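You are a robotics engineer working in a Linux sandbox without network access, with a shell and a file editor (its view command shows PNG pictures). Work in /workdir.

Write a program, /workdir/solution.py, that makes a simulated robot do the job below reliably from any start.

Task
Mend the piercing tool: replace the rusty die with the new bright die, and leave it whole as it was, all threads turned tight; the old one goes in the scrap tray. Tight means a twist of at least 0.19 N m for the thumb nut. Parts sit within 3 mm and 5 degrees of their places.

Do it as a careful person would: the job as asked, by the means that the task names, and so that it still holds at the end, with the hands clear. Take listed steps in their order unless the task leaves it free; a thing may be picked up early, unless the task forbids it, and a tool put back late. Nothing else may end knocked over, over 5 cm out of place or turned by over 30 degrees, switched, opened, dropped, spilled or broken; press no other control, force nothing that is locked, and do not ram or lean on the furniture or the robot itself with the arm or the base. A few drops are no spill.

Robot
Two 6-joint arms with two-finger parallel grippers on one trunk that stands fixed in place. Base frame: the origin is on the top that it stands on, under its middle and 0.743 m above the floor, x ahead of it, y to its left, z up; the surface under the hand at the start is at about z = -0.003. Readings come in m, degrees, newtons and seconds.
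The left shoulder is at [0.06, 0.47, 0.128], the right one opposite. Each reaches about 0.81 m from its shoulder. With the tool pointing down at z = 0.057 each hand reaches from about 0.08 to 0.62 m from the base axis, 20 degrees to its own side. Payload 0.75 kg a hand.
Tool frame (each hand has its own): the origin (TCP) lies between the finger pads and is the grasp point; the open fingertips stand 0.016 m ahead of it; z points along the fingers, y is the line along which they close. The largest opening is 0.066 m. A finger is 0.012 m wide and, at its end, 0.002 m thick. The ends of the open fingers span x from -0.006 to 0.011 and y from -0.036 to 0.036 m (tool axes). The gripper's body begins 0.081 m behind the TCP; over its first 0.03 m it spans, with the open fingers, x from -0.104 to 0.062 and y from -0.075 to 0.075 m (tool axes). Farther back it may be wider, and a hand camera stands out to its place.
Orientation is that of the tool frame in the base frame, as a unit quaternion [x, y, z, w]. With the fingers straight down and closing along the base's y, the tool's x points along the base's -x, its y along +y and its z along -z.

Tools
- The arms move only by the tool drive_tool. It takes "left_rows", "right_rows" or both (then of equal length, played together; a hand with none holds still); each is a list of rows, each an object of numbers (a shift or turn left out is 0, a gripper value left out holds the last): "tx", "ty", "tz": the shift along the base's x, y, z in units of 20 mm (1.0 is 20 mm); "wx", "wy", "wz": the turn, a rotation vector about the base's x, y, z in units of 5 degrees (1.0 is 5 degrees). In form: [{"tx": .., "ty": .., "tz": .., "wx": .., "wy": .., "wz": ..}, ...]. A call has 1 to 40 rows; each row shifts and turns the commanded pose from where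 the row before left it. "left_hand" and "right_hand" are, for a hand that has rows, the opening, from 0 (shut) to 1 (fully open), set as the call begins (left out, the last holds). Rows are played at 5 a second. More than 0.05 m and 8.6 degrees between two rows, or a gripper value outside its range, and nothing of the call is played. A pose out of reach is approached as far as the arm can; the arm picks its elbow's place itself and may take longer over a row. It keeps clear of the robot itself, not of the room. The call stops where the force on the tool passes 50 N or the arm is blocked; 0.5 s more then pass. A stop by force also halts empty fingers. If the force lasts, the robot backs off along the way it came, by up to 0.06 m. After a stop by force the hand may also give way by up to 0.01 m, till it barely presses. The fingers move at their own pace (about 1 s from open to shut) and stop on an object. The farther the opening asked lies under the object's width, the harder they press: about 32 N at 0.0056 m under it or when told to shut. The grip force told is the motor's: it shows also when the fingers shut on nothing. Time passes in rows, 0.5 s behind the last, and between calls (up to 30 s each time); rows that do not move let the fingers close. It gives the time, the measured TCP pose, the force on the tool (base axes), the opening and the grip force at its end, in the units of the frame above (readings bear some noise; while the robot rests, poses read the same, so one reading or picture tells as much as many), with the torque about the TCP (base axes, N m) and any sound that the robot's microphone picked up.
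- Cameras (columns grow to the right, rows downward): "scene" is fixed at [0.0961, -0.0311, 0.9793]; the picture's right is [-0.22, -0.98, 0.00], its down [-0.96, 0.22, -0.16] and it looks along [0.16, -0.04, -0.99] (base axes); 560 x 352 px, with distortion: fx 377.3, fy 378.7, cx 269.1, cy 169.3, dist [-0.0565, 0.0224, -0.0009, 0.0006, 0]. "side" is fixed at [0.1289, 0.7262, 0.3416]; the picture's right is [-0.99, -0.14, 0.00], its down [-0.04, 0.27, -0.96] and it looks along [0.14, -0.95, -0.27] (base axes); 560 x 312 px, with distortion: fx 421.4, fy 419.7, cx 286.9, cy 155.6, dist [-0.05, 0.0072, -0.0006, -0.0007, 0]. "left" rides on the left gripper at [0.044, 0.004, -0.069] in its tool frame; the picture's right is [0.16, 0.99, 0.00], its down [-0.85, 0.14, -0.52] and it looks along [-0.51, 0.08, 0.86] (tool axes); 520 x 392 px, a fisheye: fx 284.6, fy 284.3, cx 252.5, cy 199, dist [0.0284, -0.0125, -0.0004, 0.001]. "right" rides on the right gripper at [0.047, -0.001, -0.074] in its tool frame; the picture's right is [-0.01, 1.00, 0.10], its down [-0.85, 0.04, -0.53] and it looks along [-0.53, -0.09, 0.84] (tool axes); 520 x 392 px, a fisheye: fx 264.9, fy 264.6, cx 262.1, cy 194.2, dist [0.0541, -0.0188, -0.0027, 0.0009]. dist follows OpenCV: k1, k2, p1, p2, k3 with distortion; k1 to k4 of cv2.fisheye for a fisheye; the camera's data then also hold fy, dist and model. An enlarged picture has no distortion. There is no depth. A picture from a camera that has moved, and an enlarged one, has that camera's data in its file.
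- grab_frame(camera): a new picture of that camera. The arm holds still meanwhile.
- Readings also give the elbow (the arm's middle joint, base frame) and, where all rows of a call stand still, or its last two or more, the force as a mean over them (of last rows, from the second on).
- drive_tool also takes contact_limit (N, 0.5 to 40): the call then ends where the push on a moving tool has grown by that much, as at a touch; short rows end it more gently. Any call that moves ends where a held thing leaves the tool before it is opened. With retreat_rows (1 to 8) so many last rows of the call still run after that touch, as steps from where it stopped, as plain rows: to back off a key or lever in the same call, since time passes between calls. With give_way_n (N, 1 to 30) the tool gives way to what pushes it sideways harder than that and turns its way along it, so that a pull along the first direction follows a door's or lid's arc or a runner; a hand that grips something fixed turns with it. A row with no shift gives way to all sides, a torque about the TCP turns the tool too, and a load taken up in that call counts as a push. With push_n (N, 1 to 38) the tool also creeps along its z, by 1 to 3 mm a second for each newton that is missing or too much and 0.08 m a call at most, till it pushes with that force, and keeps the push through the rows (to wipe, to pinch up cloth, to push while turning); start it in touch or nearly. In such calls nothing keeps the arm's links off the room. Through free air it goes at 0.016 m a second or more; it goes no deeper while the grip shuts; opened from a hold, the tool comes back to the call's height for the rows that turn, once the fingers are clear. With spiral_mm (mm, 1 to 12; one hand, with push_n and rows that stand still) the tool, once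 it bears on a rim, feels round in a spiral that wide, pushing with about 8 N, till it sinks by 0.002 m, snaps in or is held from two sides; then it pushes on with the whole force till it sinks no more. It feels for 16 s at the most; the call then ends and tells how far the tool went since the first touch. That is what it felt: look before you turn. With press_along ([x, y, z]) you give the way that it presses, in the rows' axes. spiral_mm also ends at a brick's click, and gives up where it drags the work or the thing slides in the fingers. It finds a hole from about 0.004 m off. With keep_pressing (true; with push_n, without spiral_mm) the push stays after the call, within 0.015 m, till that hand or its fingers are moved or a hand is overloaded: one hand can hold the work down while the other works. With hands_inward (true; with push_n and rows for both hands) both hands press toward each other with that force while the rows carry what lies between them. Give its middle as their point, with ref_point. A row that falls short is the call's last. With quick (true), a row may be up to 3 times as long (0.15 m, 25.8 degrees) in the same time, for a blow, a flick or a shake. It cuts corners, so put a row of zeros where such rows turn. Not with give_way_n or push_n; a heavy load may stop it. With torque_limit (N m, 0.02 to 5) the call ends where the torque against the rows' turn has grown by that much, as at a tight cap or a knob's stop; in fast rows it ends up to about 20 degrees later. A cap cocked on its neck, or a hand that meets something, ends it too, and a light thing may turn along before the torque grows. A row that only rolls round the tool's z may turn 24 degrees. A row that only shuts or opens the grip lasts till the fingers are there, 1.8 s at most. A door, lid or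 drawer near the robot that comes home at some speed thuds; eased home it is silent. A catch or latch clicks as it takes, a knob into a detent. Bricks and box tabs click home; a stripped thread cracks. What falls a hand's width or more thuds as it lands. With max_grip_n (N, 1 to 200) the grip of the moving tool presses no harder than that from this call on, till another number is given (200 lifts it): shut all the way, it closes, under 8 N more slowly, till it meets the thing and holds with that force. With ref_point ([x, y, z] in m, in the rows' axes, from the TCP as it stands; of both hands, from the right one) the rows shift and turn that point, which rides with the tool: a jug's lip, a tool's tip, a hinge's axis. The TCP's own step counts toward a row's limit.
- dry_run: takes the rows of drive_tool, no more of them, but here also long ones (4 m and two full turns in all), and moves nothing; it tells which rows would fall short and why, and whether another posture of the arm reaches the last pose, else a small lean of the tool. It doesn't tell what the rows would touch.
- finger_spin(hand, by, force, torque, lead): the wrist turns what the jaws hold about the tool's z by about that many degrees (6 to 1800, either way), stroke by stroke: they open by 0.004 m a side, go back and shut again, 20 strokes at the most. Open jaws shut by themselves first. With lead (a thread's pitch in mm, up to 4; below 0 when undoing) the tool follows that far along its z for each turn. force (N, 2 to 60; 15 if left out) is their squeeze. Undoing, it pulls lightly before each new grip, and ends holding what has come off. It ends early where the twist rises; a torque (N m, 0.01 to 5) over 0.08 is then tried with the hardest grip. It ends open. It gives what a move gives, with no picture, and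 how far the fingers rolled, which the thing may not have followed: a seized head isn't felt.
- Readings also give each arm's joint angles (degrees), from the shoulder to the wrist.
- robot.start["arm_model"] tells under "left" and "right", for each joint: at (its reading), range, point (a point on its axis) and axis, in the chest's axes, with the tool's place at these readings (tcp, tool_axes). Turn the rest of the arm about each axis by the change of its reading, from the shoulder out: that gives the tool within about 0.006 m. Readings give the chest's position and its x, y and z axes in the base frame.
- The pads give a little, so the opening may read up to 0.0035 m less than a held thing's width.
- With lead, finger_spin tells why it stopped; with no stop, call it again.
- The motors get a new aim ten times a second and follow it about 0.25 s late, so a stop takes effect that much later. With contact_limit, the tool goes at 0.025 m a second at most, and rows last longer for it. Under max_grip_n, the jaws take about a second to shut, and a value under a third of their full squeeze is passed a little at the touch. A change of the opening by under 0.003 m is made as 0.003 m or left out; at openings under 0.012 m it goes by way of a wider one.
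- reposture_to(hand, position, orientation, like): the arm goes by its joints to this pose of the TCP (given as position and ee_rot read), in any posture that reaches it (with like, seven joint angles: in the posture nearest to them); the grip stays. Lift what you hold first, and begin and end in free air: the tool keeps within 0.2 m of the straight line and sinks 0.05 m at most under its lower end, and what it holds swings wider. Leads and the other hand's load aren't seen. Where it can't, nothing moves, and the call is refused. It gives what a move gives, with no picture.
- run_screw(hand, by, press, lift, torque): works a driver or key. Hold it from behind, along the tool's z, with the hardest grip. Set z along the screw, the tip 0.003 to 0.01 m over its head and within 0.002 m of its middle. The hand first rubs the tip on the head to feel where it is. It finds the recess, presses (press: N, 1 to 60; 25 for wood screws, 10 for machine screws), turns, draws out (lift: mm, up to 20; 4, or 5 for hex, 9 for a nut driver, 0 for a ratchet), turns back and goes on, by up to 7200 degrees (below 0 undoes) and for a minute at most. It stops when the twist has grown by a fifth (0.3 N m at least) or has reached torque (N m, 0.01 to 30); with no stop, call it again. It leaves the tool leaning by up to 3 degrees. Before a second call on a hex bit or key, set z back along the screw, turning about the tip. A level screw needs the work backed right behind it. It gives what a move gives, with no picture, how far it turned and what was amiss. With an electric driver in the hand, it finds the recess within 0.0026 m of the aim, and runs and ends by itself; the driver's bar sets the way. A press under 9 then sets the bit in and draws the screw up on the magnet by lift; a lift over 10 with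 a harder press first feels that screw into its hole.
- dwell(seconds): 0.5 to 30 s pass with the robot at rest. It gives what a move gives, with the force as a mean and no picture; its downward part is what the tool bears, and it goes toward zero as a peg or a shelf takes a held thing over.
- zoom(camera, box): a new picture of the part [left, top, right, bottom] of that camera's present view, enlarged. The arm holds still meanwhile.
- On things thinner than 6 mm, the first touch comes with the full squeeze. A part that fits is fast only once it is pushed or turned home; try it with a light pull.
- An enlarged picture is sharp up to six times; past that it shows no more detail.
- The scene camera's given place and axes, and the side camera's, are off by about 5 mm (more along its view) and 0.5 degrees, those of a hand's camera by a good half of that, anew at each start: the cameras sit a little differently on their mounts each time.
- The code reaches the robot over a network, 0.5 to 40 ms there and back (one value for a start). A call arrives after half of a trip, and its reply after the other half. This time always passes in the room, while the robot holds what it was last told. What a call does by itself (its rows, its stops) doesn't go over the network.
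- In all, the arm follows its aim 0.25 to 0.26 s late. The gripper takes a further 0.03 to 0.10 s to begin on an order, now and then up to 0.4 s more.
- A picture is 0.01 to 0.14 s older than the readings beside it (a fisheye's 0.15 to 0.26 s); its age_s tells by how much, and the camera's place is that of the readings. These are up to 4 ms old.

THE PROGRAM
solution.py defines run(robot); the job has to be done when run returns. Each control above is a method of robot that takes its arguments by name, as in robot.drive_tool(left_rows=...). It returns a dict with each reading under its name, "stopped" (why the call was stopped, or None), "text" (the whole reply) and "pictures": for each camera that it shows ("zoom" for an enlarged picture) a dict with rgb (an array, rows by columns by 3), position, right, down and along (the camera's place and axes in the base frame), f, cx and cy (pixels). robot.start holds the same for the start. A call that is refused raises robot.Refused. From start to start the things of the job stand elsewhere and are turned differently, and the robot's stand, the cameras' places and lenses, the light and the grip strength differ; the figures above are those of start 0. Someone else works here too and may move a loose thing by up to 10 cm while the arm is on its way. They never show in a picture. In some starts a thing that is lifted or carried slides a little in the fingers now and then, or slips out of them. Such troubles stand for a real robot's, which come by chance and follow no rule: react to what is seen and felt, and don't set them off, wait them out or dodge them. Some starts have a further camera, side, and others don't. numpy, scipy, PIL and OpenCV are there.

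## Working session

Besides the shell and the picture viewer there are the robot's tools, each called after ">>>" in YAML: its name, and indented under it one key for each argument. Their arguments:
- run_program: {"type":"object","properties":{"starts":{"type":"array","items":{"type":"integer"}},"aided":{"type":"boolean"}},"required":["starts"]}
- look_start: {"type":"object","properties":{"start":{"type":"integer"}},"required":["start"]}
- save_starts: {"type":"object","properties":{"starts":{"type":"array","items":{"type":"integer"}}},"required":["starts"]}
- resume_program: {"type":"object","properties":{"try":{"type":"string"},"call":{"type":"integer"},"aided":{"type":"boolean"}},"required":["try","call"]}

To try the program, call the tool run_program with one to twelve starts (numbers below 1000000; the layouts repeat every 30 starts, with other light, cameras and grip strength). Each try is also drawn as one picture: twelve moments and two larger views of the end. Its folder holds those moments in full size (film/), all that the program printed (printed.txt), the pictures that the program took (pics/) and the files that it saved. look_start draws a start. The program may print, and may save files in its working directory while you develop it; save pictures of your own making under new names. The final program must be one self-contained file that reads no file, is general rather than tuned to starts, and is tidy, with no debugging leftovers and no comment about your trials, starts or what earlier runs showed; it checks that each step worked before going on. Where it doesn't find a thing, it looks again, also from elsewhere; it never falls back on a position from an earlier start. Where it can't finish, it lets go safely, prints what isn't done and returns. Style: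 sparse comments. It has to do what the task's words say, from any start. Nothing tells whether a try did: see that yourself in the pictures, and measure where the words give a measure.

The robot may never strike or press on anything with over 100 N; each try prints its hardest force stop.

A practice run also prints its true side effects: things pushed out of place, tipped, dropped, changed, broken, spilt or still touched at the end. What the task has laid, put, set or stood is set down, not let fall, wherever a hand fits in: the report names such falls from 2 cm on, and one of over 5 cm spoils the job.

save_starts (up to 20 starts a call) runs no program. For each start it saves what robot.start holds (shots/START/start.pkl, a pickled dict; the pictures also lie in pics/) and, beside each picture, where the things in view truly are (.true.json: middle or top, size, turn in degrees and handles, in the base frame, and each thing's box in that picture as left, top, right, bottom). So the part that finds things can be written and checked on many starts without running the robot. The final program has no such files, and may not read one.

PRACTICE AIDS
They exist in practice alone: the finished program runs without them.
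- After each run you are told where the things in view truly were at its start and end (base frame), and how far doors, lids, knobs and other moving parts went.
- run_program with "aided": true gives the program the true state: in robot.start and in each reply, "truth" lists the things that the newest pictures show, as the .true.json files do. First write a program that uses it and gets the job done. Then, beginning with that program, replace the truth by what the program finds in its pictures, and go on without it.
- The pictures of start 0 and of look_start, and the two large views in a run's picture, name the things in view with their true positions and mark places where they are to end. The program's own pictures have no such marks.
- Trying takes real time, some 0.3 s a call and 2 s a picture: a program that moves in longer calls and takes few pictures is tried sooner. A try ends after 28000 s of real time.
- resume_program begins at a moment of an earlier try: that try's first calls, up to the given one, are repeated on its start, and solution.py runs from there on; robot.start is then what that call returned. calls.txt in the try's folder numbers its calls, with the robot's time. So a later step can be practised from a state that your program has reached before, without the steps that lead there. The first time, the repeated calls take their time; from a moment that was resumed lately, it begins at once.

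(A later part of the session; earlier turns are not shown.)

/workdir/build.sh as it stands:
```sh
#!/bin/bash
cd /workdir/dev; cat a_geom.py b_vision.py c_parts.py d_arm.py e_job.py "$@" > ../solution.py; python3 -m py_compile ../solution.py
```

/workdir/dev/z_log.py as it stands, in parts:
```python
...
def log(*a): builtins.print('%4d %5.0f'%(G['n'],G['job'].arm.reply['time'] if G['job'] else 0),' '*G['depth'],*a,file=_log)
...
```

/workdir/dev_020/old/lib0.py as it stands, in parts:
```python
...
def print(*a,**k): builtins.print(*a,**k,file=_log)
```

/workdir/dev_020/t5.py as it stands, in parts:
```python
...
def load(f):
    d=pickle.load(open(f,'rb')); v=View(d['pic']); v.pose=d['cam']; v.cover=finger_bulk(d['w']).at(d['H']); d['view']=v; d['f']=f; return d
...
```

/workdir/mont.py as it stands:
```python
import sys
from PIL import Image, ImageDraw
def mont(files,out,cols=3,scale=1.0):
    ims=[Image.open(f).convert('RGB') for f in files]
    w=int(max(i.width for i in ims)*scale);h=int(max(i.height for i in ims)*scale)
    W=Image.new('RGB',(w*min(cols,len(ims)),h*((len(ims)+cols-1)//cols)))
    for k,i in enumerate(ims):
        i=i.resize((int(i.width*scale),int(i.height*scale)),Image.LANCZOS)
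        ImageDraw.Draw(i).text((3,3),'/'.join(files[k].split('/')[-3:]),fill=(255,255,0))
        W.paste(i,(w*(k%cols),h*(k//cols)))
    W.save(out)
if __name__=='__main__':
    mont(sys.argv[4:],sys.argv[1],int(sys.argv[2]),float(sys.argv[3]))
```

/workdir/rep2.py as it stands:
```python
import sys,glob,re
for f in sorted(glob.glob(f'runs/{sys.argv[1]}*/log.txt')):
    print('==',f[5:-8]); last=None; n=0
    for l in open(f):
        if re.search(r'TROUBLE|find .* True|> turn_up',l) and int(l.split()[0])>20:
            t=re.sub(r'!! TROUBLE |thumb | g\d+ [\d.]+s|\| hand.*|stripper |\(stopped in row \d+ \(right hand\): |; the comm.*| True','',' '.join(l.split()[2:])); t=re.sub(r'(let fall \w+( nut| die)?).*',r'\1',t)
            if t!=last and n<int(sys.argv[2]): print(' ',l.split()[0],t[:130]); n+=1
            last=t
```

>>> run_program:
  starts: [90,101,107,108,109,110]
  aided: true

```text
start 90: the program ran to its end; ended at 616 s after 305 calls; force stops 0; side effects: none; picture: runs/022_start90/film.png
truly, at the start (base frame, m): bright die middle [0.409, -0.205, 0.006], turned 168.0 degrees; stripper plate middle [0.293, -0.108, 0.039], turned -94.0 degrees; thumb nut middle [0.296, -0.068, 0.052], turned -94.0 degrees; thumb nut middle [0.29, -0.147, 0.054], turned 5.0 degrees; rusty die middle [0.293, -0.108, 0.024], turned -94.0 degrees; scrap tray top [0.233, 0.076, 0.001], turned -131.0 degrees; scrap tray middle [0.233, 0.076, 0.012], turned -131.0 degrees; tool leaflet middle [0.607, -0.159, 0.138], turned -101.0 degrees
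truly, at the end (base frame, m): bright die middle [0.409, -0.205, 0.006], turned 168.0 degrees; stripper plate middle [0.293, -0.108, 0.039], turned -94.0 degrees; thumb nut middle [0.426, 0.039, 0.01], turned 90.0 degrees; thumb nut middle [0.29, -0.147, 0.054], turned 5.0 degrees; rusty die middle [0.293, -0.108, 0.024], turned -94.0 degrees; scrap tray top [0.233, 0.076, 0.001], turned -131.0 degrees
Stopped: the hand cannot get at the left thumb nut. Not done: taking off the thumb nuts; lifting off the stripper plate; putting the rusty die in the scrap tray; fitting the bright die; putting back the stripper plate; tightening the thumb nuts; the last check.

start 101: the program ran to its end; ended at 692 s after 454 calls; force stops 0; side effects: none; picture: runs/022_start101/film.png
truly, at the start (base frame, m): bright die middle [0.196, -0.283, 0.009], turned 62.0 degrees; stripper plate middle [0.211, -0.077, 0.039], turned -84.0 degrees; thumb nut middle [0.206, -0.036, 0.054], turned -113.0 degrees; thumb nut middle [0.215, -0.118, 0.054], turned -59.0 degrees; rusty die middle [0.211, -0.077, 0.023], turned -84.0 degrees; scrap tray top [0.109, 0.144, 0.0], turned -86.0 degrees; die bench bin middle [0.463, 0.556, 0.026], turned -109.0 degrees; tool leaflet middle [0.474, -0.097, 0.13], turned -96.0 degrees
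truly, at the end (base frame, m): bright die middle [0.196, -0.283, 0.009], turned 62.0 degrees; stripper plate middle [0.21, -0.077, 0.039], turned -84.0 degrees; thumb nut middle [0.476, 0.458, 0.009], turned -118.0 degrees; thumb nut middle [0.215, -0.118, 0.054], turned -59.0 degrees; rusty die middle [0.211, -0.077, 0.023], turned -84.0 degrees; scrap tray top [0.109, 0.144, 0.0], turned -86.0 degrees; die bench bin middle [0.463, 0.557, 0.026], turned -109.0 degrees; scrap tray middle [0.109, 0.144, 0.011], turned -86.0 degrees
Stopped: the left thumb nut is nowhere to be seen. Not done: taking off the thumb nuts; lifting off the stripper plate; putting the rusty die in the scrap tray; fitting the bright die; putting back the stripper plate; tightening the thumb nuts; the last check.

start 107: the program ran to its end; ended at 1291 s after 947 calls; force stops 1, the hardest at 55 N; side effects: none; picture: runs/022_start107/film.png
truly, at the start (base frame, m): bright die middle [0.389, -0.23, 0.003], turned -43.0 degrees; stripper plate middle [0.211, -0.143, 0.037], turned -89.0 degrees; thumb nut middle [0.211, -0.102, 0.051], turned 29.0 degrees; thumb nut middle [0.212, -0.185, 0.051], turned -89.0 degrees; rusty die middle [0.211, -0.143, 0.021], turned -89.0 degrees; scrap tray top [0.151, 0.112, -0.002], turned -107.0 degrees; scrap tray middle [0.151, 0.112, 0.009], turned -107.0 degrees; tool leaflet middle [0.568, -0.13, 0.117], turned -92.0 degrees
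truly, at the end (base frame, m): bright die middle [0.257, -0.154, 0.027], turned -45.0 degrees; stripper plate middle [0.187, -0.07, 0.023], turned 1.0 degrees; thumb nut middle [0.275, -0.129, 0.026], turned 99.0 degrees; thumb nut middle [0.26, -0.106, 0.026], turned 71.0 degrees; rusty die middle [0.148, 0.099, 0.007], turned -102.0 degrees; scrap tray top [0.152, 0.112, -0.002], turned -107.0 degrees; die bench bin middle [0.543, 0.439, 0.022], turned -120.0 degrees; scrap tray middle [0.152, 0.112, 0.009], turned -107.0 degrees
Stopped: the hand cannot get at the bright die. Not done: fitting the bright die; putting back the stripper plate; tightening the thumb nuts; the last check.

start 108: the program ran to its end; ended at 526 s after 361 calls; force stops 0; side effects: none; picture: runs/022_start108/film.png
truly, at the start (base frame, m): bright die middle [0.44, -0.303, 0.004], turned -160.0 degrees; stripper plate middle [0.303, -0.151, 0.037], turned -85.0 degrees; thumb nut middle [0.299, -0.111, 0.052], turned -42.0 degrees; thumb nut middle [0.306, -0.191, 0.052], turned -18.0 degrees; rusty die middle [0.303, -0.151, 0.022], turned -85.0 degrees; scrap tray top [0.208, 0.095, -0.001], turned -98.0 degrees; die bench bin middle [0.611, 0.444, 0.023], turned -120.0 degrees; tool leaflet middle [0.603, -0.132, 0.136], turned -86.0 degrees
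truly, at the end (base frame, m): bright die middle [0.44, -0.303, 0.004], turned -160.0 degrees; stripper plate middle [0.302, -0.152, 0.037], turned -85.0 degrees; thumb nut middle [0.213, -0.224, 0.008], turned 148.0 degrees; thumb nut middle [0.306, -0.191, 0.052], turned -18.0 degrees; rusty die middle [0.303, -0.151, 0.022], turned -85.0 degrees; scrap tray top [0.208, 0.095, -0.001], turned -98.0 degrees; die bench bin middle [0.611, 0.444, 0.023], turned -120.0 degrees
Stopped: the left thumb nut is nowhere to be seen. Not done: taking off the thumb nuts; lifting off the stripper plate; putting the rusty die in the scrap tray; fitting the bright die; putting back the stripper plate; tightening the thumb nuts; the last check.

start 109: the program ran to its end; ended at 542 s after 323 calls; force stops 0; side effects: none; picture: runs/022_start109/film.png
truly, at the start (base frame, m): bright die middle [0.017, -0.173, 0.004], turned 115.0 degrees; stripper plate middle [0.177, -0.063, 0.038], turned -86.0 degrees; thumb nut middle [0.174, -0.021, 0.053], turned -111.0 degrees; thumb nut middle [0.18, -0.104, 0.052], turned -86.0 degrees; rusty die middle [0.177, -0.063, 0.023], turned -86.0 degrees; scrap tray top [0.16, 0.174, -0.001], turned -87.0 degrees; tool leaflet middle [0.464, -0.12, 0.138], turned -74.0 degrees; scrap tray middle [0.16, 0.174, 0.011], turned -87.0 degrees
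truly, at the end (base frame, m): bright die middle [0.017, -0.173, 0.004], turned 115.0 degrees; stripper plate middle [0.177, -0.063, 0.038], turned -86.0 degrees; thumb nut middle [0.124, -0.217, 0.008], turned 166.0 degrees; thumb nut middle [0.18, -0.104, 0.052], turned -86.0 degrees; rusty die middle [0.177, -0.063, 0.023], turned -86.0 degrees; scrap tray top [0.16, 0.174, -0.001], turned -87.0 degrees; die bench bin middle [0.465, 0.525, 0.023], turned -124.0 degrees; scrap tray middle [0.16, 0.174, 0.011], turned -87.0 degrees; tool leaflet middle [0.464, -0.12, 0.138], turned -74.0 degrees
Stopped: the hand does not get to its place. Not done: taking off the thumb nuts; lifting off the stripper plate; putting the rusty die in the scrap tray; fitting the bright die; putting back the stripper plate; tightening the thumb nuts; the last check.

start 110: the program ran to its end; ended at 935 s after 497 calls; force stops 1, the hardest at 55 N; side effects: none; picture: runs/022_start110/film.png
truly, at the start (base frame, m): bright die middle [0.305, -0.139, 0.003], turned 174.0 degrees; stripper plate middle [0.159, -0.122, 0.036], turned -94.0 degrees; thumb nut middle [0.162, -0.081, 0.05], turned 23.0 degrees; thumb nut middle [0.156, -0.163, 0.05], turned -94.0 degrees; rusty die middle [0.159, -0.122, 0.021], turned -94.0 degrees; scrap tray top [0.202, 0.147, -0.002], turned -103.0 degrees; scrap tray middle [0.202, 0.147, 0.009], turned -103.0 degrees; tool leaflet middle [0.469, -0.241, 0.119], turned -87.0 degrees
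truly, at the end (base frame, m): bright die middle [0.305, -0.139, 0.003], turned 174.0 degrees; stripper plate middle [0.159, -0.122, 0.036], turned -94.0 degrees; thumb nut middle [0.213, -0.125, 0.025], turned 130.0 degrees; thumb nut middle [0.064, -0.187, 0.006], turned 179.0 degrees; rusty die middle [0.159, -0.122, 0.021], turned -94.0 degrees; scrap tray top [0.202, 0.147, -0.002], turned -103.0 degrees; scrap tray middle [0.202, 0.147, 0.009], turned -103.0 degrees; tool leaflet middle [0.47, -0.241, 0.119], turned -88.0 degrees; die bench bin middle [0.585, 0.471, 0.023], turned -100.0 degrees
Stopped: a move ended early (None). Not done: taking off the thumb nuts; lifting off the stripper plate; putting the rusty die in the scrap tray; fitting the bright die; putting back the stripper plate; tightening the thumb nuts; the last check.
```

```bash
cd /workdir && sed -i 's/| g\\d+ \[\\d.\]+s|/| g\\d+ [\\d.]+s| sat [\\d.]+|/' rep2.py; python3 rep2.py 022 14 | cut -c1-120
```

```text
== 022_start101
  87 made: let fall left nut
  90 in put_aside left nut : test 
  99 find left nut 0.84/435 h1.00 [-30.9 19.1 36.6] yaw 99.3 tilt 90.1
  135 in settle : the hand does not get to its place 
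  175 in take left nut : the left nut is nowhere to be seen 
== 022_start107
  90 made: let fall left nut
  93 in put_aside left nut : test 
  102 find left nut 0.92/512 h1.00 [-41.8 36.2 39.5] yaw 93.2 tilt 179.7
  116 in settle : the hand does not get to its place 
  125 find left nut 0.90/490 h1.00 [-45.5 31.2 41.7] yaw 82.4 tilt 179.0
  146 in settle : the hand does not get to its place 
  193 find left nut 0.89/332 h1.00 [ 32.9 -14.3 49.6] yaw 91.1 tilt 1.0
  198 in take left nut : the left nut is not where it was 
  245 find left nut 0.74/274 h1.00 [-34.7 43.1 34.8] yaw -1.5 tilt 113.8
  250 in take left nut : the left nut is not where it was 
  294 find left nut 0.75/30 h1.00 [-39.1 31.4 34.8] yaw 32.5 tilt 88.8
  299 in take left nut : the left nut is not where it was 
  349 in take left nut : the left nut is nowhere to be seen 
  358 find left nut 0.87/354 h1.00 [-38.9 30.2 34.2] yaw 81.2 tilt 179.2
== 022_start108
  77 made: let fall left nut
  80 in put_aside left nut : test 
  92 find left nut 0.77/539 h1.00 [ -2.2 181.9 18.2] yaw 81.4 tilt 179.7
  110 > turn_up left nut
  116 in settle : the hand does not get to its place 
  118 > turn_up left nut
  123 in settle : the hand does not get to its place 
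  125 > turn_up left nut
  148 in turn_up left nut : a move ended early (None) 
  150 > turn_up left nut
  169 in take left nut : a move ended early (None) 
  178 find left nut 0.81/498 h0.97 [ 72.2 -102.8 14.1] yaw 142.8 tilt 89.8
  189 in settle : the hand does not get to its place 
  198 find left nut 0.73/411 h1.00 [ 72.3 -102. 13.8] yaw -36.0 tilt 90.1
== 022_start109
  95 made: let fall left nut
  98 in put_aside left nut : test 
  107 find left nut 0.89/441 h1.00 [ 8.8 40.4 39.1] yaw 78.9 tilt 179.7
  123 > turn_up left nut
  146 find left nut 0.83/496 h0.94 [149.7 -64.5 15.5] yaw -23.7 tilt 89.5
  156 in settle : the hand does not get to its place 
  171 find left nut 0.82/442 h1.00 [153.3 -62.9 10.5] yaw 162.0 tilt 92.9
  179 in take left nut : the left nut is not where it was 
  193 find left nut 0.77/486 h0.78 [ 2.4 263.9 2.8] yaw 96.2 tilt 28.3
  193 in choose left nut : the hand cannot get at the left nut 
  206 find left nut 0.78/486 h0.80 [ 2.4 264. 2.7] yaw 96.4 tilt 28.3
  206 in choose left nut : the hand cannot get at the left nut 
  219 find left nut 0.78/459 h1.00 [ 99.7 243. 7.7] yaw -155.0 tilt 70.3
  219 in choose left nut : the hand cannot get at the left nut 
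== 022_start110
  93 made: let fall left nut
  96 in put_aside left nut : test 
  105 find left nut 0.91/462 h1.00 [-16. 180.7 -0.2] yaw 99.0 tilt 0.1
  206 made: let fall right nut
  209 in put_aside right nut : test 
  218 find right nut 0.82/513 h1.00 [ 49.2 101.5 15.3] yaw 92.8 tilt 179.8
  226 in take right nut : the right nut is not where it was 
  235 find right nut 0.88/478 h1.00 [129.7 129.1 15. ] yaw 93.9 tilt 179.5
  247 in settle : a move ended early the force on the tool passed its limit at 55 N (the readings are from after the sto
  256 find right nut 0.84/514 h1.00 [130.5 129.4 14.1] yaw 93.9 tilt 179.2
  271 in settle : the hand does not get to its place 
  287 find right nut 0.74/492 h0.95 [ 30.4 331.9 -1.1] yaw -157.4 tilt 21.8
  287 in choose right nut : the hand cannot get at the right nut 
  300 find right nut 0.74/492 h0.94 [ 30.3 331.5 -0.5] yaw 112.5 tilt 21.8
== 022_start90
  117 made: let fall left nut
  120 in put_aside left nut : test 
  130 find left nut 0.79/498 h0.97 [-154.7 112.3 13.1] yaw 93.8 tilt 90.0
  130 in choose left nut : the hand cannot get at the left nut 
  139 find left nut 0.77/497 h0.98 [-154.7 112.7 13.2] yaw -86.3 tilt 90.0
  139 in choose left nut : the hand cannot get at the left nut 
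  185 in take left nut : the left nut is nowhere to be seen 
  198 find left nut 0.82/506 h0.97 [-154.8 111.6 18.2] yaw -94.6 tilt 89.3
  198 in choose left nut : the hand cannot get at the left nut 
  210 find left nut 0.83/506 h0.95 [-154.8 111.6 18.3] yaw 94.2 tilt 89.3
  210 in choose left nut : the hand cannot get at the left nut 
  234 find left nut 0.82/495 h1.00 [-153.8 112.4 13.1] yaw 92.3 tilt 90.2
  234 in choose left nut : the hand cannot get at the left nut 
  242 find left nut 0.83/499 h0.98 [-153. 112. 13.1] yaw -84.7 tilt 90.1
```

```bash
cd /workdir && cat mv.py; awk '$1>=92 && $1<=190' runs/022_start108/log.txt | grep -vE "roll|weak|locate|shut|comes_away|recover" | cut -c1-165 | head -40; python3 mv.py runs/022_start108 110 117 1;  python3 mv.py runs/022_start108 145 149 1; python3 - <<'E'
import pickle,numpy as np
s=pickle.load(open('/workdir/shots/0/start.pkl','rb')); m=s['arm_model']['right']
for k in ('at','range','point','axis','tcp'): print(k,m[k])
E
```

```text
import sys,numpy as np
np.set_printoptions(precision=2,suppress=True,linewidth=200,sign=' ')
M=np.loadtxt(f'runs/{sys.argv[1]}/moves.txt'); a,b=int(sys.argv[2]),int(sys.argv[3])
for m in M[(M[:,0]>=a)&(M[:,0]<=b)]:
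    bf,w,ai,af,sg=m[2:32].reshape(5,6)
    print(int(m[0]),int(m[1]),'miss',m[32:38].round(1),'F',m[38:41],*(('trav',af-bf,'lag',ai-af,'sag',sg) if len(sys.argv)>4 else ()))
  92   102   find left thumb nut True 0.77/539 h1.00 g565 8.4s sat 0.76 [ -2.2 181.9  18.2] yaw 81.4 tilt 179.7
  93   102   choose left thumb nut [  5.2 177.2  18.5] yaw -32.2 tilt 143.0 open 38
  96   115   sight left thumb nut True 0.93/377 h1.00 g5 0.2s sat 0.43 [  0.  184.9  15.9] yaw 70.3 tilt 179.7
  98   118   settle  2 [ 0.97  0.23 -0.71 -0.27 -0.14 -0.18]
 100   119   sight left thumb nut True 0.87/436 h1.00 g5 0.2s sat 0.42 [  0.5 184.6  15.9] yaw 59.1 tilt 179.6
 104   122   settle  4 [-0.05  0.24 -0.55  0.01  0.06 -0.12]
 110   127   lift  10.0 of 10.0 [-0.6 -0.3 -3.7]
 110   127  > turn_up left thumb nut
 111   127   choose left thumb nut [  75.2 -104.2   23.2] yaw 142.6 tilt 135.0 open 35
 114   136   !! TEXT None ["right hand out of reach, approached as far as the arm can: row 4 (row 4: the arm can't take that pose from this posture; short by 0.011 m
 116   139   !! TROUBLE in settle  : the hand does not get to its place | hand [  93.5 -115.1   53.6] yaw 142.5 tilt 138.4 w 0.0246
 118   142  > turn_up left thumb nut
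 119   142   choose left thumb nut [  75.2 -104.2   23.2] yaw 142.6 tilt 135.0 open 35
 123   147   !! TROUBLE in settle  : the hand does not get to its place | hand [  88.8 -117.    52.4] yaw 142.1 tilt 138.2 w 0.0246
 125   148   !! TEXT None ["right hand out of reach, approached as far as the arm can: row 1 (row 1: the arm can't take that pose from this posture; short by 0.009 m
 125   148  > turn_up left thumb nut
 126   148   dry right hand would fall short: row 1 (row 1: the arm can't take that pose from this posture; short by 0.03 m and 3.0 degrees; another posture of the a
 127   148   dry right hand would fall short: row 2, 3, 4 (row 2: the arm can't take that pose from this posture; short by 0.004 m and 11.0 degrees; another posture 
 128   148   dry right hand would fall short: row 2, 3 (row 2: the arm can't take that pose from this posture; short by 0.005 m and 24.0 degrees; another posture of 
 129   148   dry right hand would fall short: row 2, 3, 4 (row 2: the arm can't take that pose from this posture; short by 0.003 m and 5.0 degrees; another posture o
 130   148   dry right hand would fall short: row 2, 3 (row 2: the arm can't take that pose from this posture; short by 0.014 m and 15.0 degrees; another posture of 
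 131   148   dry right hand would fall short: row 2, 3 (row 2: the arm can't take that pose from this posture; short by 0.005 m and 17.0 degrees; another posture of 
 132   148   dry right hand would fall short: row 1 (row 1: the arm can't take that pose from this posture; short by 0.035 m and 3.0 degrees; another posture of the 
 133   148   dry right hand would fall short: row 1, 2, 3, 4, 5, 6, 7 (row 1: the arm can't take that pose from this posture; short by 0.037 m and 3.0 degrees; anoth
 134   148   dry right hand would fall short: row 1, 2, 3 (row 1: the arm can't take that pose from this posture; short by 0.034 m and 3.0 degrees; another posture o
 135   148   dry right hand would fall short: row 1 (row 1: the arm can't take that pose from this posture; short by 0.037 m and 3.0 degrees; another posture of the 
 136   148   dry right hand would fall short: row 1, 2, 3, 4, 5, 6 (row 1: the arm can't take that pose from this posture; short by 0.034 m and 3.0 degrees; another 
 137   148   dry right hand would fall short: row 1, 2, 3, 4, 5, 6, 7, 8 (row 1: the arm can't take that pose from this posture; short by 0.034 m and 3.0 degrees; an
 138   148   dry right hand would fall short: row 2 (row 2: the arm can't take that pose from this posture; short by 0.022 m and 25.0 degrees; another posture of the
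 139   148   dry right hand would fall short: row 3 (row 3: the arm can't take that pose from this posture; short by 0.081 m and 0.0 degrees; another posture of the 
 140   148   dry right hand would fall short: row 2, 3 (row 2: the arm can't take that pose from this posture; short by 0.019 m and 3.0 degrees; another posture of t
 141   148   dry right hand would fall short: row 2, 3, 4 (row 2: the arm can't take that pose from this posture; short by 0.021 m and 13.0 degrees; another posture 
 142   148   dry right hand would fall short: row 1, 2, 3, 4 (row 1: the arm can't take that pose from this posture; short by 0.034 m and 3.0 degrees; another postur
 143   148   dry right hand would fall short: row 2 (row 2: the arm can't take that pose from this posture; short by 0.017 m and 26.0 degrees; another posture of the
 144   148   dry right hand would fall short: row 2 (row 2: the arm can't take that pose from this posture; short by 0.019 m and 28.0 degrees; another posture of the
 145   148   dry right hand would fall short: row 2 (row 2: the arm can't take that pose from this posture; short by 0.022 m and 17.0 degrees; another posture of the
 146   148   choose left thumb nut [150.4 -66.7  23.2] yaw 95.0 tilt 135.0 open 35
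 147   148   !! TEXT None ["right hand out of reach, approached as far as the arm can: row 1 (row 1: the arm can't take that pose from this posture; short by 0.011 m
 148   150   !! TEXT None ["right hand out of reach, approached as far as the arm can: row 1 (row 1: the arm can't take that pose from this posture; short by 0.003 m
 148   150   !! TROUBLE in turn_up left thumb nut : a move ended early (None) | hand [  87.4 -117.1   52.1] yaw 141.8 tilt 137.9 w 0.0246
at [48.83, -3.61, 0.0, 74.04, 0.04, 110.75, 48.65]
range [[-175.0, 175.0], [-104.0, 70.0], [0.0, 0.0], [2.0, 178.0], [-175.0, 175.0], [-105.0, 126.0], [-175.0, 175.0]]
point [[0.06, -0.47, -0.048], [0.06, -0.47, 0.0], [0.06, -0.47, 0.0], [0.0867, -0.4395, 0.3032], [0.2107, -0.2976, 0.3702], [0.2728, -0.2267, 0.4037], [0.2713, -0.2283, 0.299]]
axis [[0.0, 0.0, 1.0], [-0.7528, 0.6583, 0.0], [0.0, 0.0, 0.0], [-0.7528, 0.6583, 0.0], [0.6202, 0.7093, 0.3349], [-0.7529, 0.6581, 0.0007], [-0.014, -0.015, -0.9998]]
tcp [0.27, -0.2297, 0.204]Traceback (most recent call last):
  File "/workdir/mv.py", line 3, in <module>
    M=np.loadtxt(f'runs/{sys.argv[1]}/moves.txt'); a,b=int(sys.argv[2]),int(sys.argv[3])
    arr = _read(fname, dtype=dtype, comment=comment, delimiter=delimiter,
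                converters=converters, skiplines=skiprows, usecols=usecols,
                unpack=unpack, ndmin=ndmin, encoding=encoding,
                max_rows=max_rows, quote=quotechar)
    fh = np.lib._datasource.open(fname, 'rt', encoding=encoding)
    return ds.open(path, mode, encoding=encoding, newline=newline)
           ~~~~~~~^^^^^^^^^^^^^^^^^^^^^^^^^^^^^^^^^^^^^^^^^^^^^^^^
    raise FileNotFoundError(f"{path} not found.")
FileNotFoundError: runs/runs/022_start108/moves.txt not found.
Traceback (most recent call last):
  File "/workdir/mv.py", line 3, in <module>
    M=np.loadtxt(f'runs/{sys.argv[1]}/moves.txt'); a,b=int(sys.argv[2]),int(sys.argv[3])
FileNotFoundError: runs/runs/022_start108/moves.txt not found.
```

```bash
cd /workdir && python3 - <<'E'
import numpy as np,re
np.set_printoptions(precision=1,suppress=True,linewidth=200)
for r in (101,107,108,109,110):
    M=np.loadtxt(f'runs/022_start{r}/moves.txt'); k=0
    for l in open(f'runs/022_start{r}/log.txt'):
        if 'TROUBLE in settle' in l and k<3:
            k+=1; n=int(l.split()[0]); print(r,n,l.split('|')[1].strip())
            for m in M[M[:,0]<=n][-2:]: print('   ',int(m[0]),'q',m[20:26],'miss',m[32:38],'F',m[38:41])
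E
python3 mont.py m1.png 3 0.6 $(ls runs/022_start110/film/0[4-6]* runs/022_start109/film/0[3-4]*  runs/022_start108/film/03* )
```

```text
101 135 hand [-29.6  40.8  43.8] yaw 98.9 tilt 133.9 w 0.0307
    134 q [49.7 39.  79.6 43.5 83.1  8.4] miss [ 2.8 -2.  -0.2 -0.1 -0.1 -0.2] F [  2.8 -25.6   9.8]
    135 q [49.7 39.1 79.5 43.6 83.3  8.7] miss [ 2.7 -2.  -0.1 -0.3  0.1 -0.2] F [  2.3 -26.1   8.9]
107 116 hand [-41.1  29.8  43.6] yaw -83.4 tilt 142.3 w 0.0328
    115 q [ 78.9  15.2 117.3 -49.5  48.5 -70.1] miss [ 0.4  0.9  5.9  0.4 -0.5  0.3] F [-4.  -2.7 16.4]
    116 q [ 78.9  15.3 117.3 -49.5  48.5 -70.1] miss [ 0.4  0.9  5.8  0.4 -0.5  0.3] F [-6.  -9.2 19.7]
107 146 hand [-40.5  31.3  40.8] yaw -77.0 tilt 142.6 w 0.0381
    145 q [ 77.8  13.8 120.5 -53.   42.9 -72.5] miss [ 2.2  1.5  3.   0.5 -0.4  0.3] F [ 5.   1.1 18. ]
    146 q [ 77.8  14.1 120.1 -52.4  43.6 -73.3] miss [ 2.2  1.1  2.6 -0.2 -0.4  0.2] F [ 6.6  3.6 18.3]
107 387 hand [-39.6  31.5  39.9] yaw -76.6 tilt 142.9 w 0.0385
    386 q [ 77.4  13.8 120.4 -51.6  42.8 -74.5] miss [ 2.1  0.1  1.8 -0.  -0.3  0.2] F [14.   6.7 15.8]
    387 q [ 77.4  13.7 120.5 -51.7  42.6 -74.5] miss [ 2.1  0.1  1.8  0.1 -0.3  0.3] F [17.3  7.  18.8]
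108 116 hand [  93.5 -115.1   53.6] yaw 142.5 tilt 138.4 w 0.0246
    115 q [ 57.1 -25.8 163.7 -12.7   0.7  12.3] miss [ -8.8 -18.2  18.2  -2.8   1.2  -0.4] F [-0.1  1.7  1.8]
    116 q [ 56.8 -25.4 163.7   7.8   0.7  -8.7] miss [ -9.  -19.1  16.2  -3.2   1.3  -0.1] F [-1.6 -3.3 -0.1]
108 123 hand [  88.8 -117.    52.4] yaw 142.1 tilt 138.2 w 0.0246
    122 q [ 57.4 -24.8 163.8  26.7  -0.1 -26.4] miss [-10.2 -17.5  14.8  -2.8   1.8  -0.5] F [-1.1 -2.6 -0.4]
    123 q [ 57.9 -24.4 163.6   3.4  -0.4  -2.5] miss [-11.4 -14.7  15.   -2.4   2.1  -0.5] F [-1.1 -3.4 -1. ]
108 189 hand [ 48.3 -84.1  26.3] yaw 143.1 tilt 145.3 w 0.0374
    188 q [ 57.6  26.8 100.9   0.   87.7  -0.6] miss [ 5.1  8.9  5.6  2.3 -1.2  0.3] F [10.3 17.4 11.6]
    189 q [ 57.7  26.8 101.   -0.1  87.6  -0.6] miss [ 5.2  8.8  5.5  2.3 -1.3  0.5] F [11.1 21.5 14.8]
109 156 hand [122.8 -57.1  26.7] yaw 162.0 tilt 143.8 w 0.0389
    155 q [ 83.5  23.8 107.3  -9.   84.6  18.4] miss [ 0.4 11.4  8.4  3.2 -0.5  0.6] F [-1.4 11.6 21.6]
    156 q [ 83.5  23.8 107.3  -9.   84.6  18.4] miss [ 0.4 11.4  8.3  3.2 -0.5  0.6] F [-2.1 12.5 30.8]
109 299 hand [129.  -62.5  22.1] yaw 162.3 tilt 135.4 w 0.0383
    298 q [ 89.5  27.6 106.8 -16.2  88.7  32.4] miss [-2.7  3.9  1.9  0.9  0.   0.8] F [-4.4 13.8 17.9]
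    299 q [ 89.5  27.7 106.8 -16.2  88.8  32.3] miss [-2.8  3.6  1.9  0.7  0.   0.8] F [-5.8 13.1 18.2]
109 319 hand [124.9 -52.2  27.8] yaw 162.2 tilt 145.7 w 0.0389
    318 q [ 76.8  22.5 107.8  -0.8  83.4   3.6] miss [ 3.2 10.9  9.3  3.3 -0.9 -0.3] F [ 2.7 10.5 22.3]
    319 q [ 76.8  22.6 107.8  -0.9  83.4   3.6] miss [ 3.2 10.8  9.3  3.2 -0.9 -0.1] F [ 3.3  9.5 29. ]
110 247 hand [142. 119.  12.] yaw -22.2 tilt 144.5 w 0.0394
    243 q [ 26.8  -9.9 155.8  80.9  21.2  65.3] miss [-0.1  0.7 -0.8 -0.   0.   0.1] F [0.4 1.6 1.5]
    246 q [ 29.4  -3.6 155.2  97.5  19.4  49.6] miss [-1.5 -4.2 -0.6 -0.5 -0.2  0.2] F [-17.9 -22.5  24.7]
110 271 hand [139.7 120.5  11.8] yaw -22.1 tilt 144.0 w 0.0394
    270 q [ 29.5  -3.1 154.9  99.2  19.8  48.6] miss [-0.1 -2.1 -0.5 -0.2  0.1 -0.3] F [-18.4 -25.6  25.8]
    271 q [ 29.4  -3.1 154.9  99.4  19.9  48. ] miss [-0.1 -1.9 -0.5 -0.2 -0.1  0. ] F [-18.4 -28.1  29.7]
```

View /workdir/m1.png

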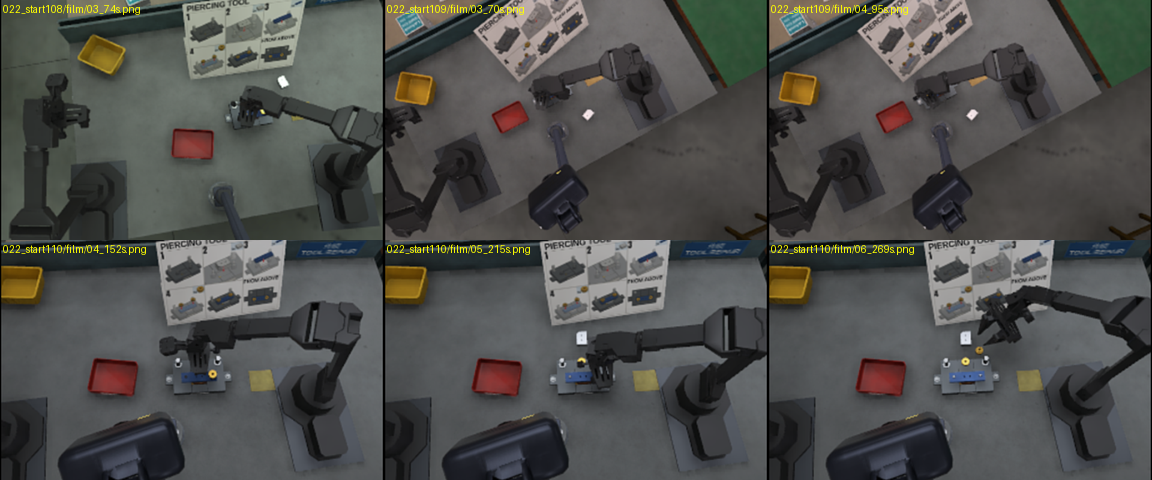

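```bash
cd /workdir && ./build.sh z_log.py
```

```text
(no output)
```

>>> run_program:
  starts: [120,123,124,129,130,133,135,137,138,139,140,141]

```text
start 120: the program ran to its end; ended at 769 s after 774 calls; force stops 0; side effects: none; picture: runs/023_start120/film.png
truly, at the start (base frame, m): bright die middle [0.409, -0.205, 0.006], turned 168.0 degrees; stripper plate middle [0.293, -0.108, 0.039], turned -94.0 degrees; thumb nut middle [0.296, -0.068, 0.052], turned -94.0 degrees; thumb nut middle [0.29, -0.147, 0.054], turned 5.0 degrees; rusty die middle [0.293, -0.108, 0.024], turned -94.0 degrees; scrap tray top [0.233, 0.076, 0.001], turned -131.0 degrees; scrap tray middle [0.233, 0.076, 0.012], turned -131.0 degrees; tool leaflet middle [0.607, -0.159, 0.138], turned -101.0 degrees
truly, at the end (base frame, m): bright die middle [0.293, -0.107, 0.024], turned -94.0 degrees; stripper plate middle [0.293, -0.108, 0.039], turned -95.0 degrees; thumb nut middle [0.296, -0.068, 0.052], turned -18.0 degrees; thumb nut middle [0.29, -0.147, 0.052], turned 84.0 degrees; rusty die middle [0.222, 0.064, 0.01], turned -107.0 degrees; scrap tray top [0.233, 0.076, 0.001], turned -131.0 degrees
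Done: the bright die is fitted, both nuts are tight and the rusty die is in the scrap tray.

start 123: the program ran to its end; ended at 686 s after 712 calls; force stops 0; side effects: none; picture: runs/023_start123/film.png
truly, at the start (base frame, m): bright die middle [0.203, -0.408, 0.005], turned 135.0 degrees; stripper plate middle [0.206, -0.084, 0.04], turned -87.0 degrees; thumb nut middle [0.203, -0.041, 0.054], turned -87.0 degrees; thumb nut middle [0.208, -0.126, 0.054], turned -87.0 degrees; rusty die middle [0.206, -0.084, 0.024], turned -87.0 degrees; scrap tray top [0.196, 0.193, -0.001], turned -83.0 degrees; tool leaflet middle [0.46, -0.181, 0.119], turned -89.0 degrees; scrap tray middle [0.196, 0.193, 0.011], turned -83.0 degrees
truly, at the end (base frame, m): bright die middle [0.206, -0.084, 0.024], turned -87.0 degrees; stripper plate middle [0.206, -0.083, 0.04], turned -87.0 degrees; thumb nut middle [0.203, -0.041, 0.054], turned 16.0 degrees; thumb nut middle [0.208, -0.126, 0.054], turned 6.0 degrees; rusty die middle [0.193, 0.187, 0.009], turned -101.0 degrees; scrap tray top [0.196, 0.193, -0.001], turned -83.0 degrees; scrap tray middle [0.196, 0.193, 0.011], turned -83.0 degrees; die bench bin middle [0.523, 0.517, 0.027], turned -24.0 degrees; tool leaflet middle [0.46, -0.181, 0.119], turned -89.0 degrees
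Done: the bright die is fitted, both nuts are tight and the rusty die is in the scrap tray.

start 124: the program ran to its end; ended at 829 s after 833 calls; force stops 0; side effects: none; picture: runs/023_start124/film.png
truly, at the start (base frame, m): bright die middle [0.122, -0.12, 0.002], turned 174.0 degrees; stripper plate middle [0.254, -0.173, 0.036], turned -96.0 degrees; thumb nut middle [0.259, -0.13, 0.052], turned 45.0 degrees; thumb nut middle [0.249, -0.215, 0.051], turned -96.0 degrees; rusty die middle [0.254, -0.173, 0.02], turned -96.0 degrees; scrap tray top [0.31, 0.07, -0.004], turned -100.0 degrees; tool leaflet middle [0.574, -0.177, 0.116], turned -98.0 degrees; die bench bin middle [0.658, 0.402, 0.02], turned -108.0 degrees
truly, at the end (base frame, m): bright die middle [0.254, -0.173, 0.02], turned -96.0 degrees; stripper plate middle [0.254, -0.172, 0.036], turned 84.0 degrees; thumb nut middle [0.259, -0.13, 0.051], turned -36.0 degrees; thumb nut middle [0.249, -0.215, 0.051], turned 90.0 degrees; rusty die middle [0.307, 0.056, 0.005], turned -114.0 degrees; scrap tray top [0.31, 0.07, -0.004], turned -100.0 degrees
Done: the bright die is fitted, both nuts are tight and the rusty die is in the scrap tray.

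start 129: the program ran to its end; ended at 809 s after 799 calls; force stops 0; side effects: none; picture: runs/023_start129/film.png
truly, at the start (base frame, m): bright die middle [0.263, -0.385, 0.012], turned -106.0 degrees; stripper plate middle [0.283, -0.133, 0.043], turned -91.0 degrees; thumb nut middle [0.284, -0.09, 0.057], turned -91.0 degrees; thumb nut middle [0.282, -0.175, 0.058], turned 2.0 degrees; rusty die middle [0.283, -0.133, 0.027], turned -91.0 degrees; scrap tray top [0.166, 0.046, 0.002], turned -95.0 degrees; die bench bin middle [0.623, 0.431, 0.027], turned -58.0 degrees; tool leaflet middle [0.523, -0.233, 0.129], turned -98.0 degrees
truly, at the end (base frame, m): bright die middle [0.283, -0.133, 0.027], turned -91.0 degrees; stripper plate middle [0.283, -0.133, 0.043], turned -91.0 degrees; thumb nut middle [0.284, -0.09, 0.057], turned 169.0 degrees; thumb nut middle [0.282, -0.175, 0.057], turned -60.0 degrees; rusty die middle [0.165, 0.029, 0.012], turned -102.0 degrees; scrap tray top [0.166, 0.046, 0.002], turned -95.0 degrees; tool leaflet middle [0.523, -0.233, 0.129], turned -98.0 degrees
Done: the bright die is fitted, both nuts are tight and the rusty die is in the scrap tray.

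start 130: the program ran to its end; ended at 719 s after 731 calls; force stops 0; side effects: none; picture: runs/023_start130/film.png
truly, at the start (base frame, m): bright die middle [0.285, -0.267, 0.005], turned 136.0 degrees; stripper plate middle [0.325, -0.08, 0.035], turned -85.0 degrees; thumb nut middle [0.322, -0.04, 0.049], turned -85.0 degrees; thumb nut middle [0.329, -0.12, 0.051], turned 147.0 degrees; rusty die middle [0.325, -0.08, 0.02], turned -85.0 degrees; scrap tray top [0.207, 0.056, -0.003], turned -90.0 degrees; scrap tray middle [0.207, 0.056, 0.008], turned -90.0 degrees; tool leaflet middle [0.552, -0.106, 0.116], turned -103.0 degrees
truly, at the end (base frame, m): bright die middle [0.325, -0.08, 0.02], turned -85.0 degrees; stripper plate middle [0.325, -0.08, 0.035], turned -85.0 degrees; thumb nut middle [0.322, -0.04, 0.049], turned -71.0 degrees; thumb nut middle [0.329, -0.12, 0.049], turned -168.0 degrees; rusty die middle [0.208, 0.037, 0.006], turned -106.0 degrees; scrap tray top [0.207, 0.058, -0.003], turned -90.0 degrees; die bench bin middle [0.583, 0.519, 0.024], turned -30.0 degrees
Done: the bright die is fitted, both nuts are tight and the rusty die is in the scrap tray.

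start 133: the program ran to its end; ended at 781 s after 767 calls; force stops 0; side effects: none; picture: runs/023_start133/film.png
truly, at the start (base frame, m): bright die middle [0.162, -0.338, 0.004], turned 172.0 degrees; stripper plate middle [0.168, -0.184, 0.035], turned -96.0 degrees; thumb nut middle [0.172, -0.143, 0.051], turned 112.0 degrees; thumb nut middle [0.163, -0.226, 0.05], turned 154.0 degrees; rusty die middle [0.168, -0.184, 0.02], turned -96.0 degrees; scrap tray top [0.143, 0.017, -0.005], turned -88.0 degrees; tool leaflet middle [0.457, -0.121, 0.133], turned -78.0 degrees; scrap tray middle [0.143, 0.017, 0.006], turned -88.0 degrees
truly, at the end (base frame, m): bright die middle [0.168, -0.184, 0.02], turned -96.0 degrees; stripper plate middle [0.168, -0.184, 0.035], turned -96.0 degrees; thumb nut middle [0.172, -0.143, 0.049], turned 110.0 degrees; thumb nut middle [0.163, -0.226, 0.049], turned 127.0 degrees; rusty die middle [0.143, -0.011, 0.005], turned -99.0 degrees; scrap tray top [0.143, 0.017, -0.005], turned -88.0 degrees; tool leaflet middle [0.457, -0.121, 0.133], turned -78.0 degrees
Done: the bright die is fitted, both nuts are tight and the rusty die is in the scrap tray.

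start 135: the program ran to its end; ended at 990 s after 952 calls; force stops 0; side effects: none; picture: runs/023_start135/film.png
truly, at the start (base frame, m): bright die middle [0.426, -0.286, 0.002], turned -58.0 degrees; stripper plate middle [0.32, -0.156, 0.036], turned -85.0 degrees; thumb nut middle [0.316, -0.115, 0.052], turned 33.0 degrees; thumb nut middle [0.323, -0.198, 0.052], turned 46.0 degrees; rusty die middle [0.32, -0.156, 0.021], turned -85.0 degrees; scrap tray top [0.197, 0.103, -0.004], turned -73.0 degrees; scrap tray middle [0.197, 0.103, 0.007], turned -73.0 degrees; tool leaflet middle [0.549, -0.074, 0.121], turned -78.0 degrees
truly, at the end (base frame, m): bright die middle [0.32, -0.156, 0.021], turned -85.0 degrees; stripper plate middle [0.32, -0.156, 0.036], turned 95.0 degrees; thumb nut middle [0.316, -0.115, 0.05], turned 85.0 degrees; thumb nut middle [0.323, -0.198, 0.05], turned -128.0 degrees; rusty die middle [0.205, 0.089, 0.006], turned -104.0 degrees; scrap tray top [0.197, 0.103, -0.004], turned -73.0 degrees; die bench bin middle [0.589, 0.476, 0.021], turned -61.0 degrees; scrap tray middle [0.197, 0.103, 0.007], turned -73.0 degrees
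Done: the bright die is fitted, both nuts are tight and the rusty die is in the scrap tray.

start 137: the program ran to its end; ended at 671 s after 682 calls; force stops 0; side effects: none; picture: runs/023_start137/film.png
truly, at the start (base frame, m): bright die middle [0.389, -0.23, 0.003], turned -43.0 degrees; stripper plate middle [0.211, -0.143, 0.037], turned -89.0 degrees; thumb nut middle [0.211, -0.102, 0.051], turned 29.0 degrees; thumb nut middle [0.212, -0.185, 0.051], turned -89.0 degrees; rusty die middle [0.211, -0.143, 0.021], turned -89.0 degrees; scrap tray top [0.151, 0.112, -0.002], turned -107.0 degrees; die bench bin middle [0.543, 0.439, 0.022], turned -120.0 degrees; tool leaflet middle [0.568, -0.13, 0.117], turned -92.0 degrees
truly, at the end (base frame, m): bright die middle [0.212, -0.143, 0.021], turned -90.0 degrees; stripper plate middle [0.212, -0.143, 0.037], turned -89.0 degrees; thumb nut middle [0.211, -0.102, 0.051], turned 171.0 degrees; thumb nut middle [0.212, -0.185, 0.051], turned 18.0 degrees; rusty die middle [0.147, 0.096, 0.007], turned -98.0 degrees; scrap tray top [0.151, 0.112, -0.002], turned -107.0 degrees; die bench bin middle [0.543, 0.439, 0.022], turned -120.0 degrees; scrap tray middle [0.151, 0.112, 0.009], turned -107.0 degrees
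Done: the bright die is fitted, both nuts are tight and the rusty die is in the scrap tray.

start 138: the program ran to its end; ended at 724 s after 729 calls; force stops 0; side effects: none; picture: runs/023_start138/film.png
truly, at the start (base frame, m): bright die middle [0.44, -0.303, 0.004], turned -160.0 degrees; stripper plate middle [0.303, -0.151, 0.037], turned -85.0 degrees; thumb nut middle [0.299, -0.111, 0.052], turned -42.0 degrees; thumb nut middle [0.306, -0.191, 0.052], turned -18.0 degrees; rusty die middle [0.303, -0.151, 0.022], turned -85.0 degrees; scrap tray top [0.208, 0.095, -0.001], turned -98.0 degrees; scrap tray middle [0.208, 0.095, 0.01], turned -98.0 degrees; tool leaflet middle [0.603, -0.132, 0.136], turned -86.0 degrees
truly, at the end (base frame, m): bright die middle [0.303, -0.151, 0.022], turned -85.0 degrees; stripper plate middle [0.303, -0.151, 0.037], turned -85.0 degrees; thumb nut middle [0.299, -0.111, 0.051], turned -47.0 degrees; thumb nut middle [0.306, -0.191, 0.051], turned -32.0 degrees; rusty die middle [0.206, 0.079, 0.009], turned -104.0 degrees; scrap tray top [0.208, 0.095, -0.001], turned -98.0 degrees; die bench bin middle [0.611, 0.444, 0.023], turned -120.0 degrees
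Done: the bright die is fitted, both nuts are tight and the rusty die is in the scrap tray.

start 139: the program ran to its end; ended at 718 s after 678 calls; force stops 0; side effects: none; picture: runs/023_start139/film.png
truly, at the start (base frame, m): bright die middle [0.017, -0.173, 0.004], turned 115.0 degrees; stripper plate middle [0.177, -0.063, 0.038], turned -86.0 degrees; thumb nut middle [0.174, -0.021, 0.053], turned -111.0 degrees; thumb nut middle [0.18, -0.104, 0.052], turned -86.0 degrees; rusty die middle [0.177, -0.063, 0.023], turned -86.0 degrees; scrap tray top [0.16, 0.174, -0.001], turned -87.0 degrees; tool leaflet middle [0.464, -0.12, 0.138], turned -74.0 degrees; scrap tray middle [0.16, 0.174, 0.011], turned -87.0 degrees
truly, at the end (base frame, m): bright die middle [0.177, -0.062, 0.023], turned -86.0 degrees; stripper plate middle [0.177, -0.062, 0.038], turned -86.0 degrees; thumb nut middle [0.174, -0.021, 0.052], turned -41.0 degrees; thumb nut middle [0.18, -0.104, 0.052], turned -15.0 degrees; rusty die middle [0.157, 0.173, 0.009], turned -99.0 degrees; scrap tray top [0.16, 0.174, -0.001], turned -87.0 degrees; die bench bin middle [0.465, 0.525, 0.023], turned -124.0 degrees; scrap tray middle [0.16, 0.174, 0.011], turned -87.0 degrees; tool leaflet middle [0.464, -0.12, 0.138], turned -74.0 degrees
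Done: the bright die is fitted, both nuts are tight and the rusty die is in the scrap tray.

start 140: the program ran to its end; ended at 696 s after 716 calls; force stops 0; side effects: none; picture: runs/023_start140/film.png
truly, at the start (base frame, m): bright die middle [0.305, -0.139, 0.003], turned 174.0 degrees; stripper plate middle [0.159, -0.122, 0.036], turned -94.0 degrees; thumb nut middle [0.162, -0.081, 0.05], turned 23.0 degrees; thumb nut middle [0.156, -0.163, 0.05], turned -94.0 degrees; rusty die middle [0.159, -0.122, 0.021], turned -94.0 degrees; scrap tray top [0.202, 0.147, -0.002], turned -103.0 degrees; scrap tray middle [0.202, 0.147, 0.009], turned -103.0 degrees; tool leaflet middle [0.469, -0.241, 0.119], turned -87.0 degrees
truly, at the end (base frame, m): bright die middle [0.159, -0.122, 0.021], turned -94.0 degrees; stripper plate middle [0.159, -0.121, 0.036], turned -94.0 degrees; thumb nut middle [0.162, -0.081, 0.05], turned 57.0 degrees; thumb nut middle [0.156, -0.163, 0.05], turned -97.0 degrees; rusty die middle [0.203, 0.14, 0.007], turned -103.0 degrees; scrap tray top [0.202, 0.147, -0.002], turned -103.0 degrees; tool leaflet middle [0.469, -0.241, 0.119], turned -87.0 degrees; scrap tray middle [0.202, 0.147, 0.009], turned -103.0 degrees; die bench bin middle [0.585, 0.47, 0.023], turned -100.0 degrees
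Done: the bright die is fitted, both nuts are tight and the rusty die is in the scrap tray.

start 141: the program ran to its end; ended at 626 s after 649 calls; force stops 0; side effects: none; picture: runs/023_start141/film.png
truly, at the start (base frame, m): bright die middle [0.036, -0.178, 0.004], turned 27.0 degrees; stripper plate middle [0.203, -0.21, 0.038], turned -97.0 degrees; thumb nut middle [0.208, -0.17, 0.052], turned 176.0 degrees; thumb nut middle [0.198, -0.251, 0.051], turned -97.0 degrees; rusty die middle [0.203, -0.21, 0.022], turned -97.0 degrees; scrap tray top [0.268, 0.058, -0.001], turned -111.0 degrees; die bench bin middle [0.599, 0.324, 0.026], turned -52.0 degrees; tool leaflet middle [0.556, -0.243, 0.123], turned -97.0 degrees
truly, at the end (base frame, m): bright die middle [0.203, -0.211, 0.022], turned -97.0 degrees; stripper plate middle [0.203, -0.21, 0.038], turned -97.0 degrees; thumb nut middle [0.208, -0.17, 0.051], turned -97.0 degrees; thumb nut middle [0.198, -0.251, 0.051], turned -54.0 degrees; rusty die middle [0.266, 0.053, 0.008], turned -111.0 degrees; scrap tray top [0.269, 0.06, -0.001], turned -111.0 degrees; tool leaflet middle [0.556, -0.243, 0.123], turned -97.0 degrees
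Done: the bright die is fitted, both nuts are tight and the rusty die is in the scrap tray.
```

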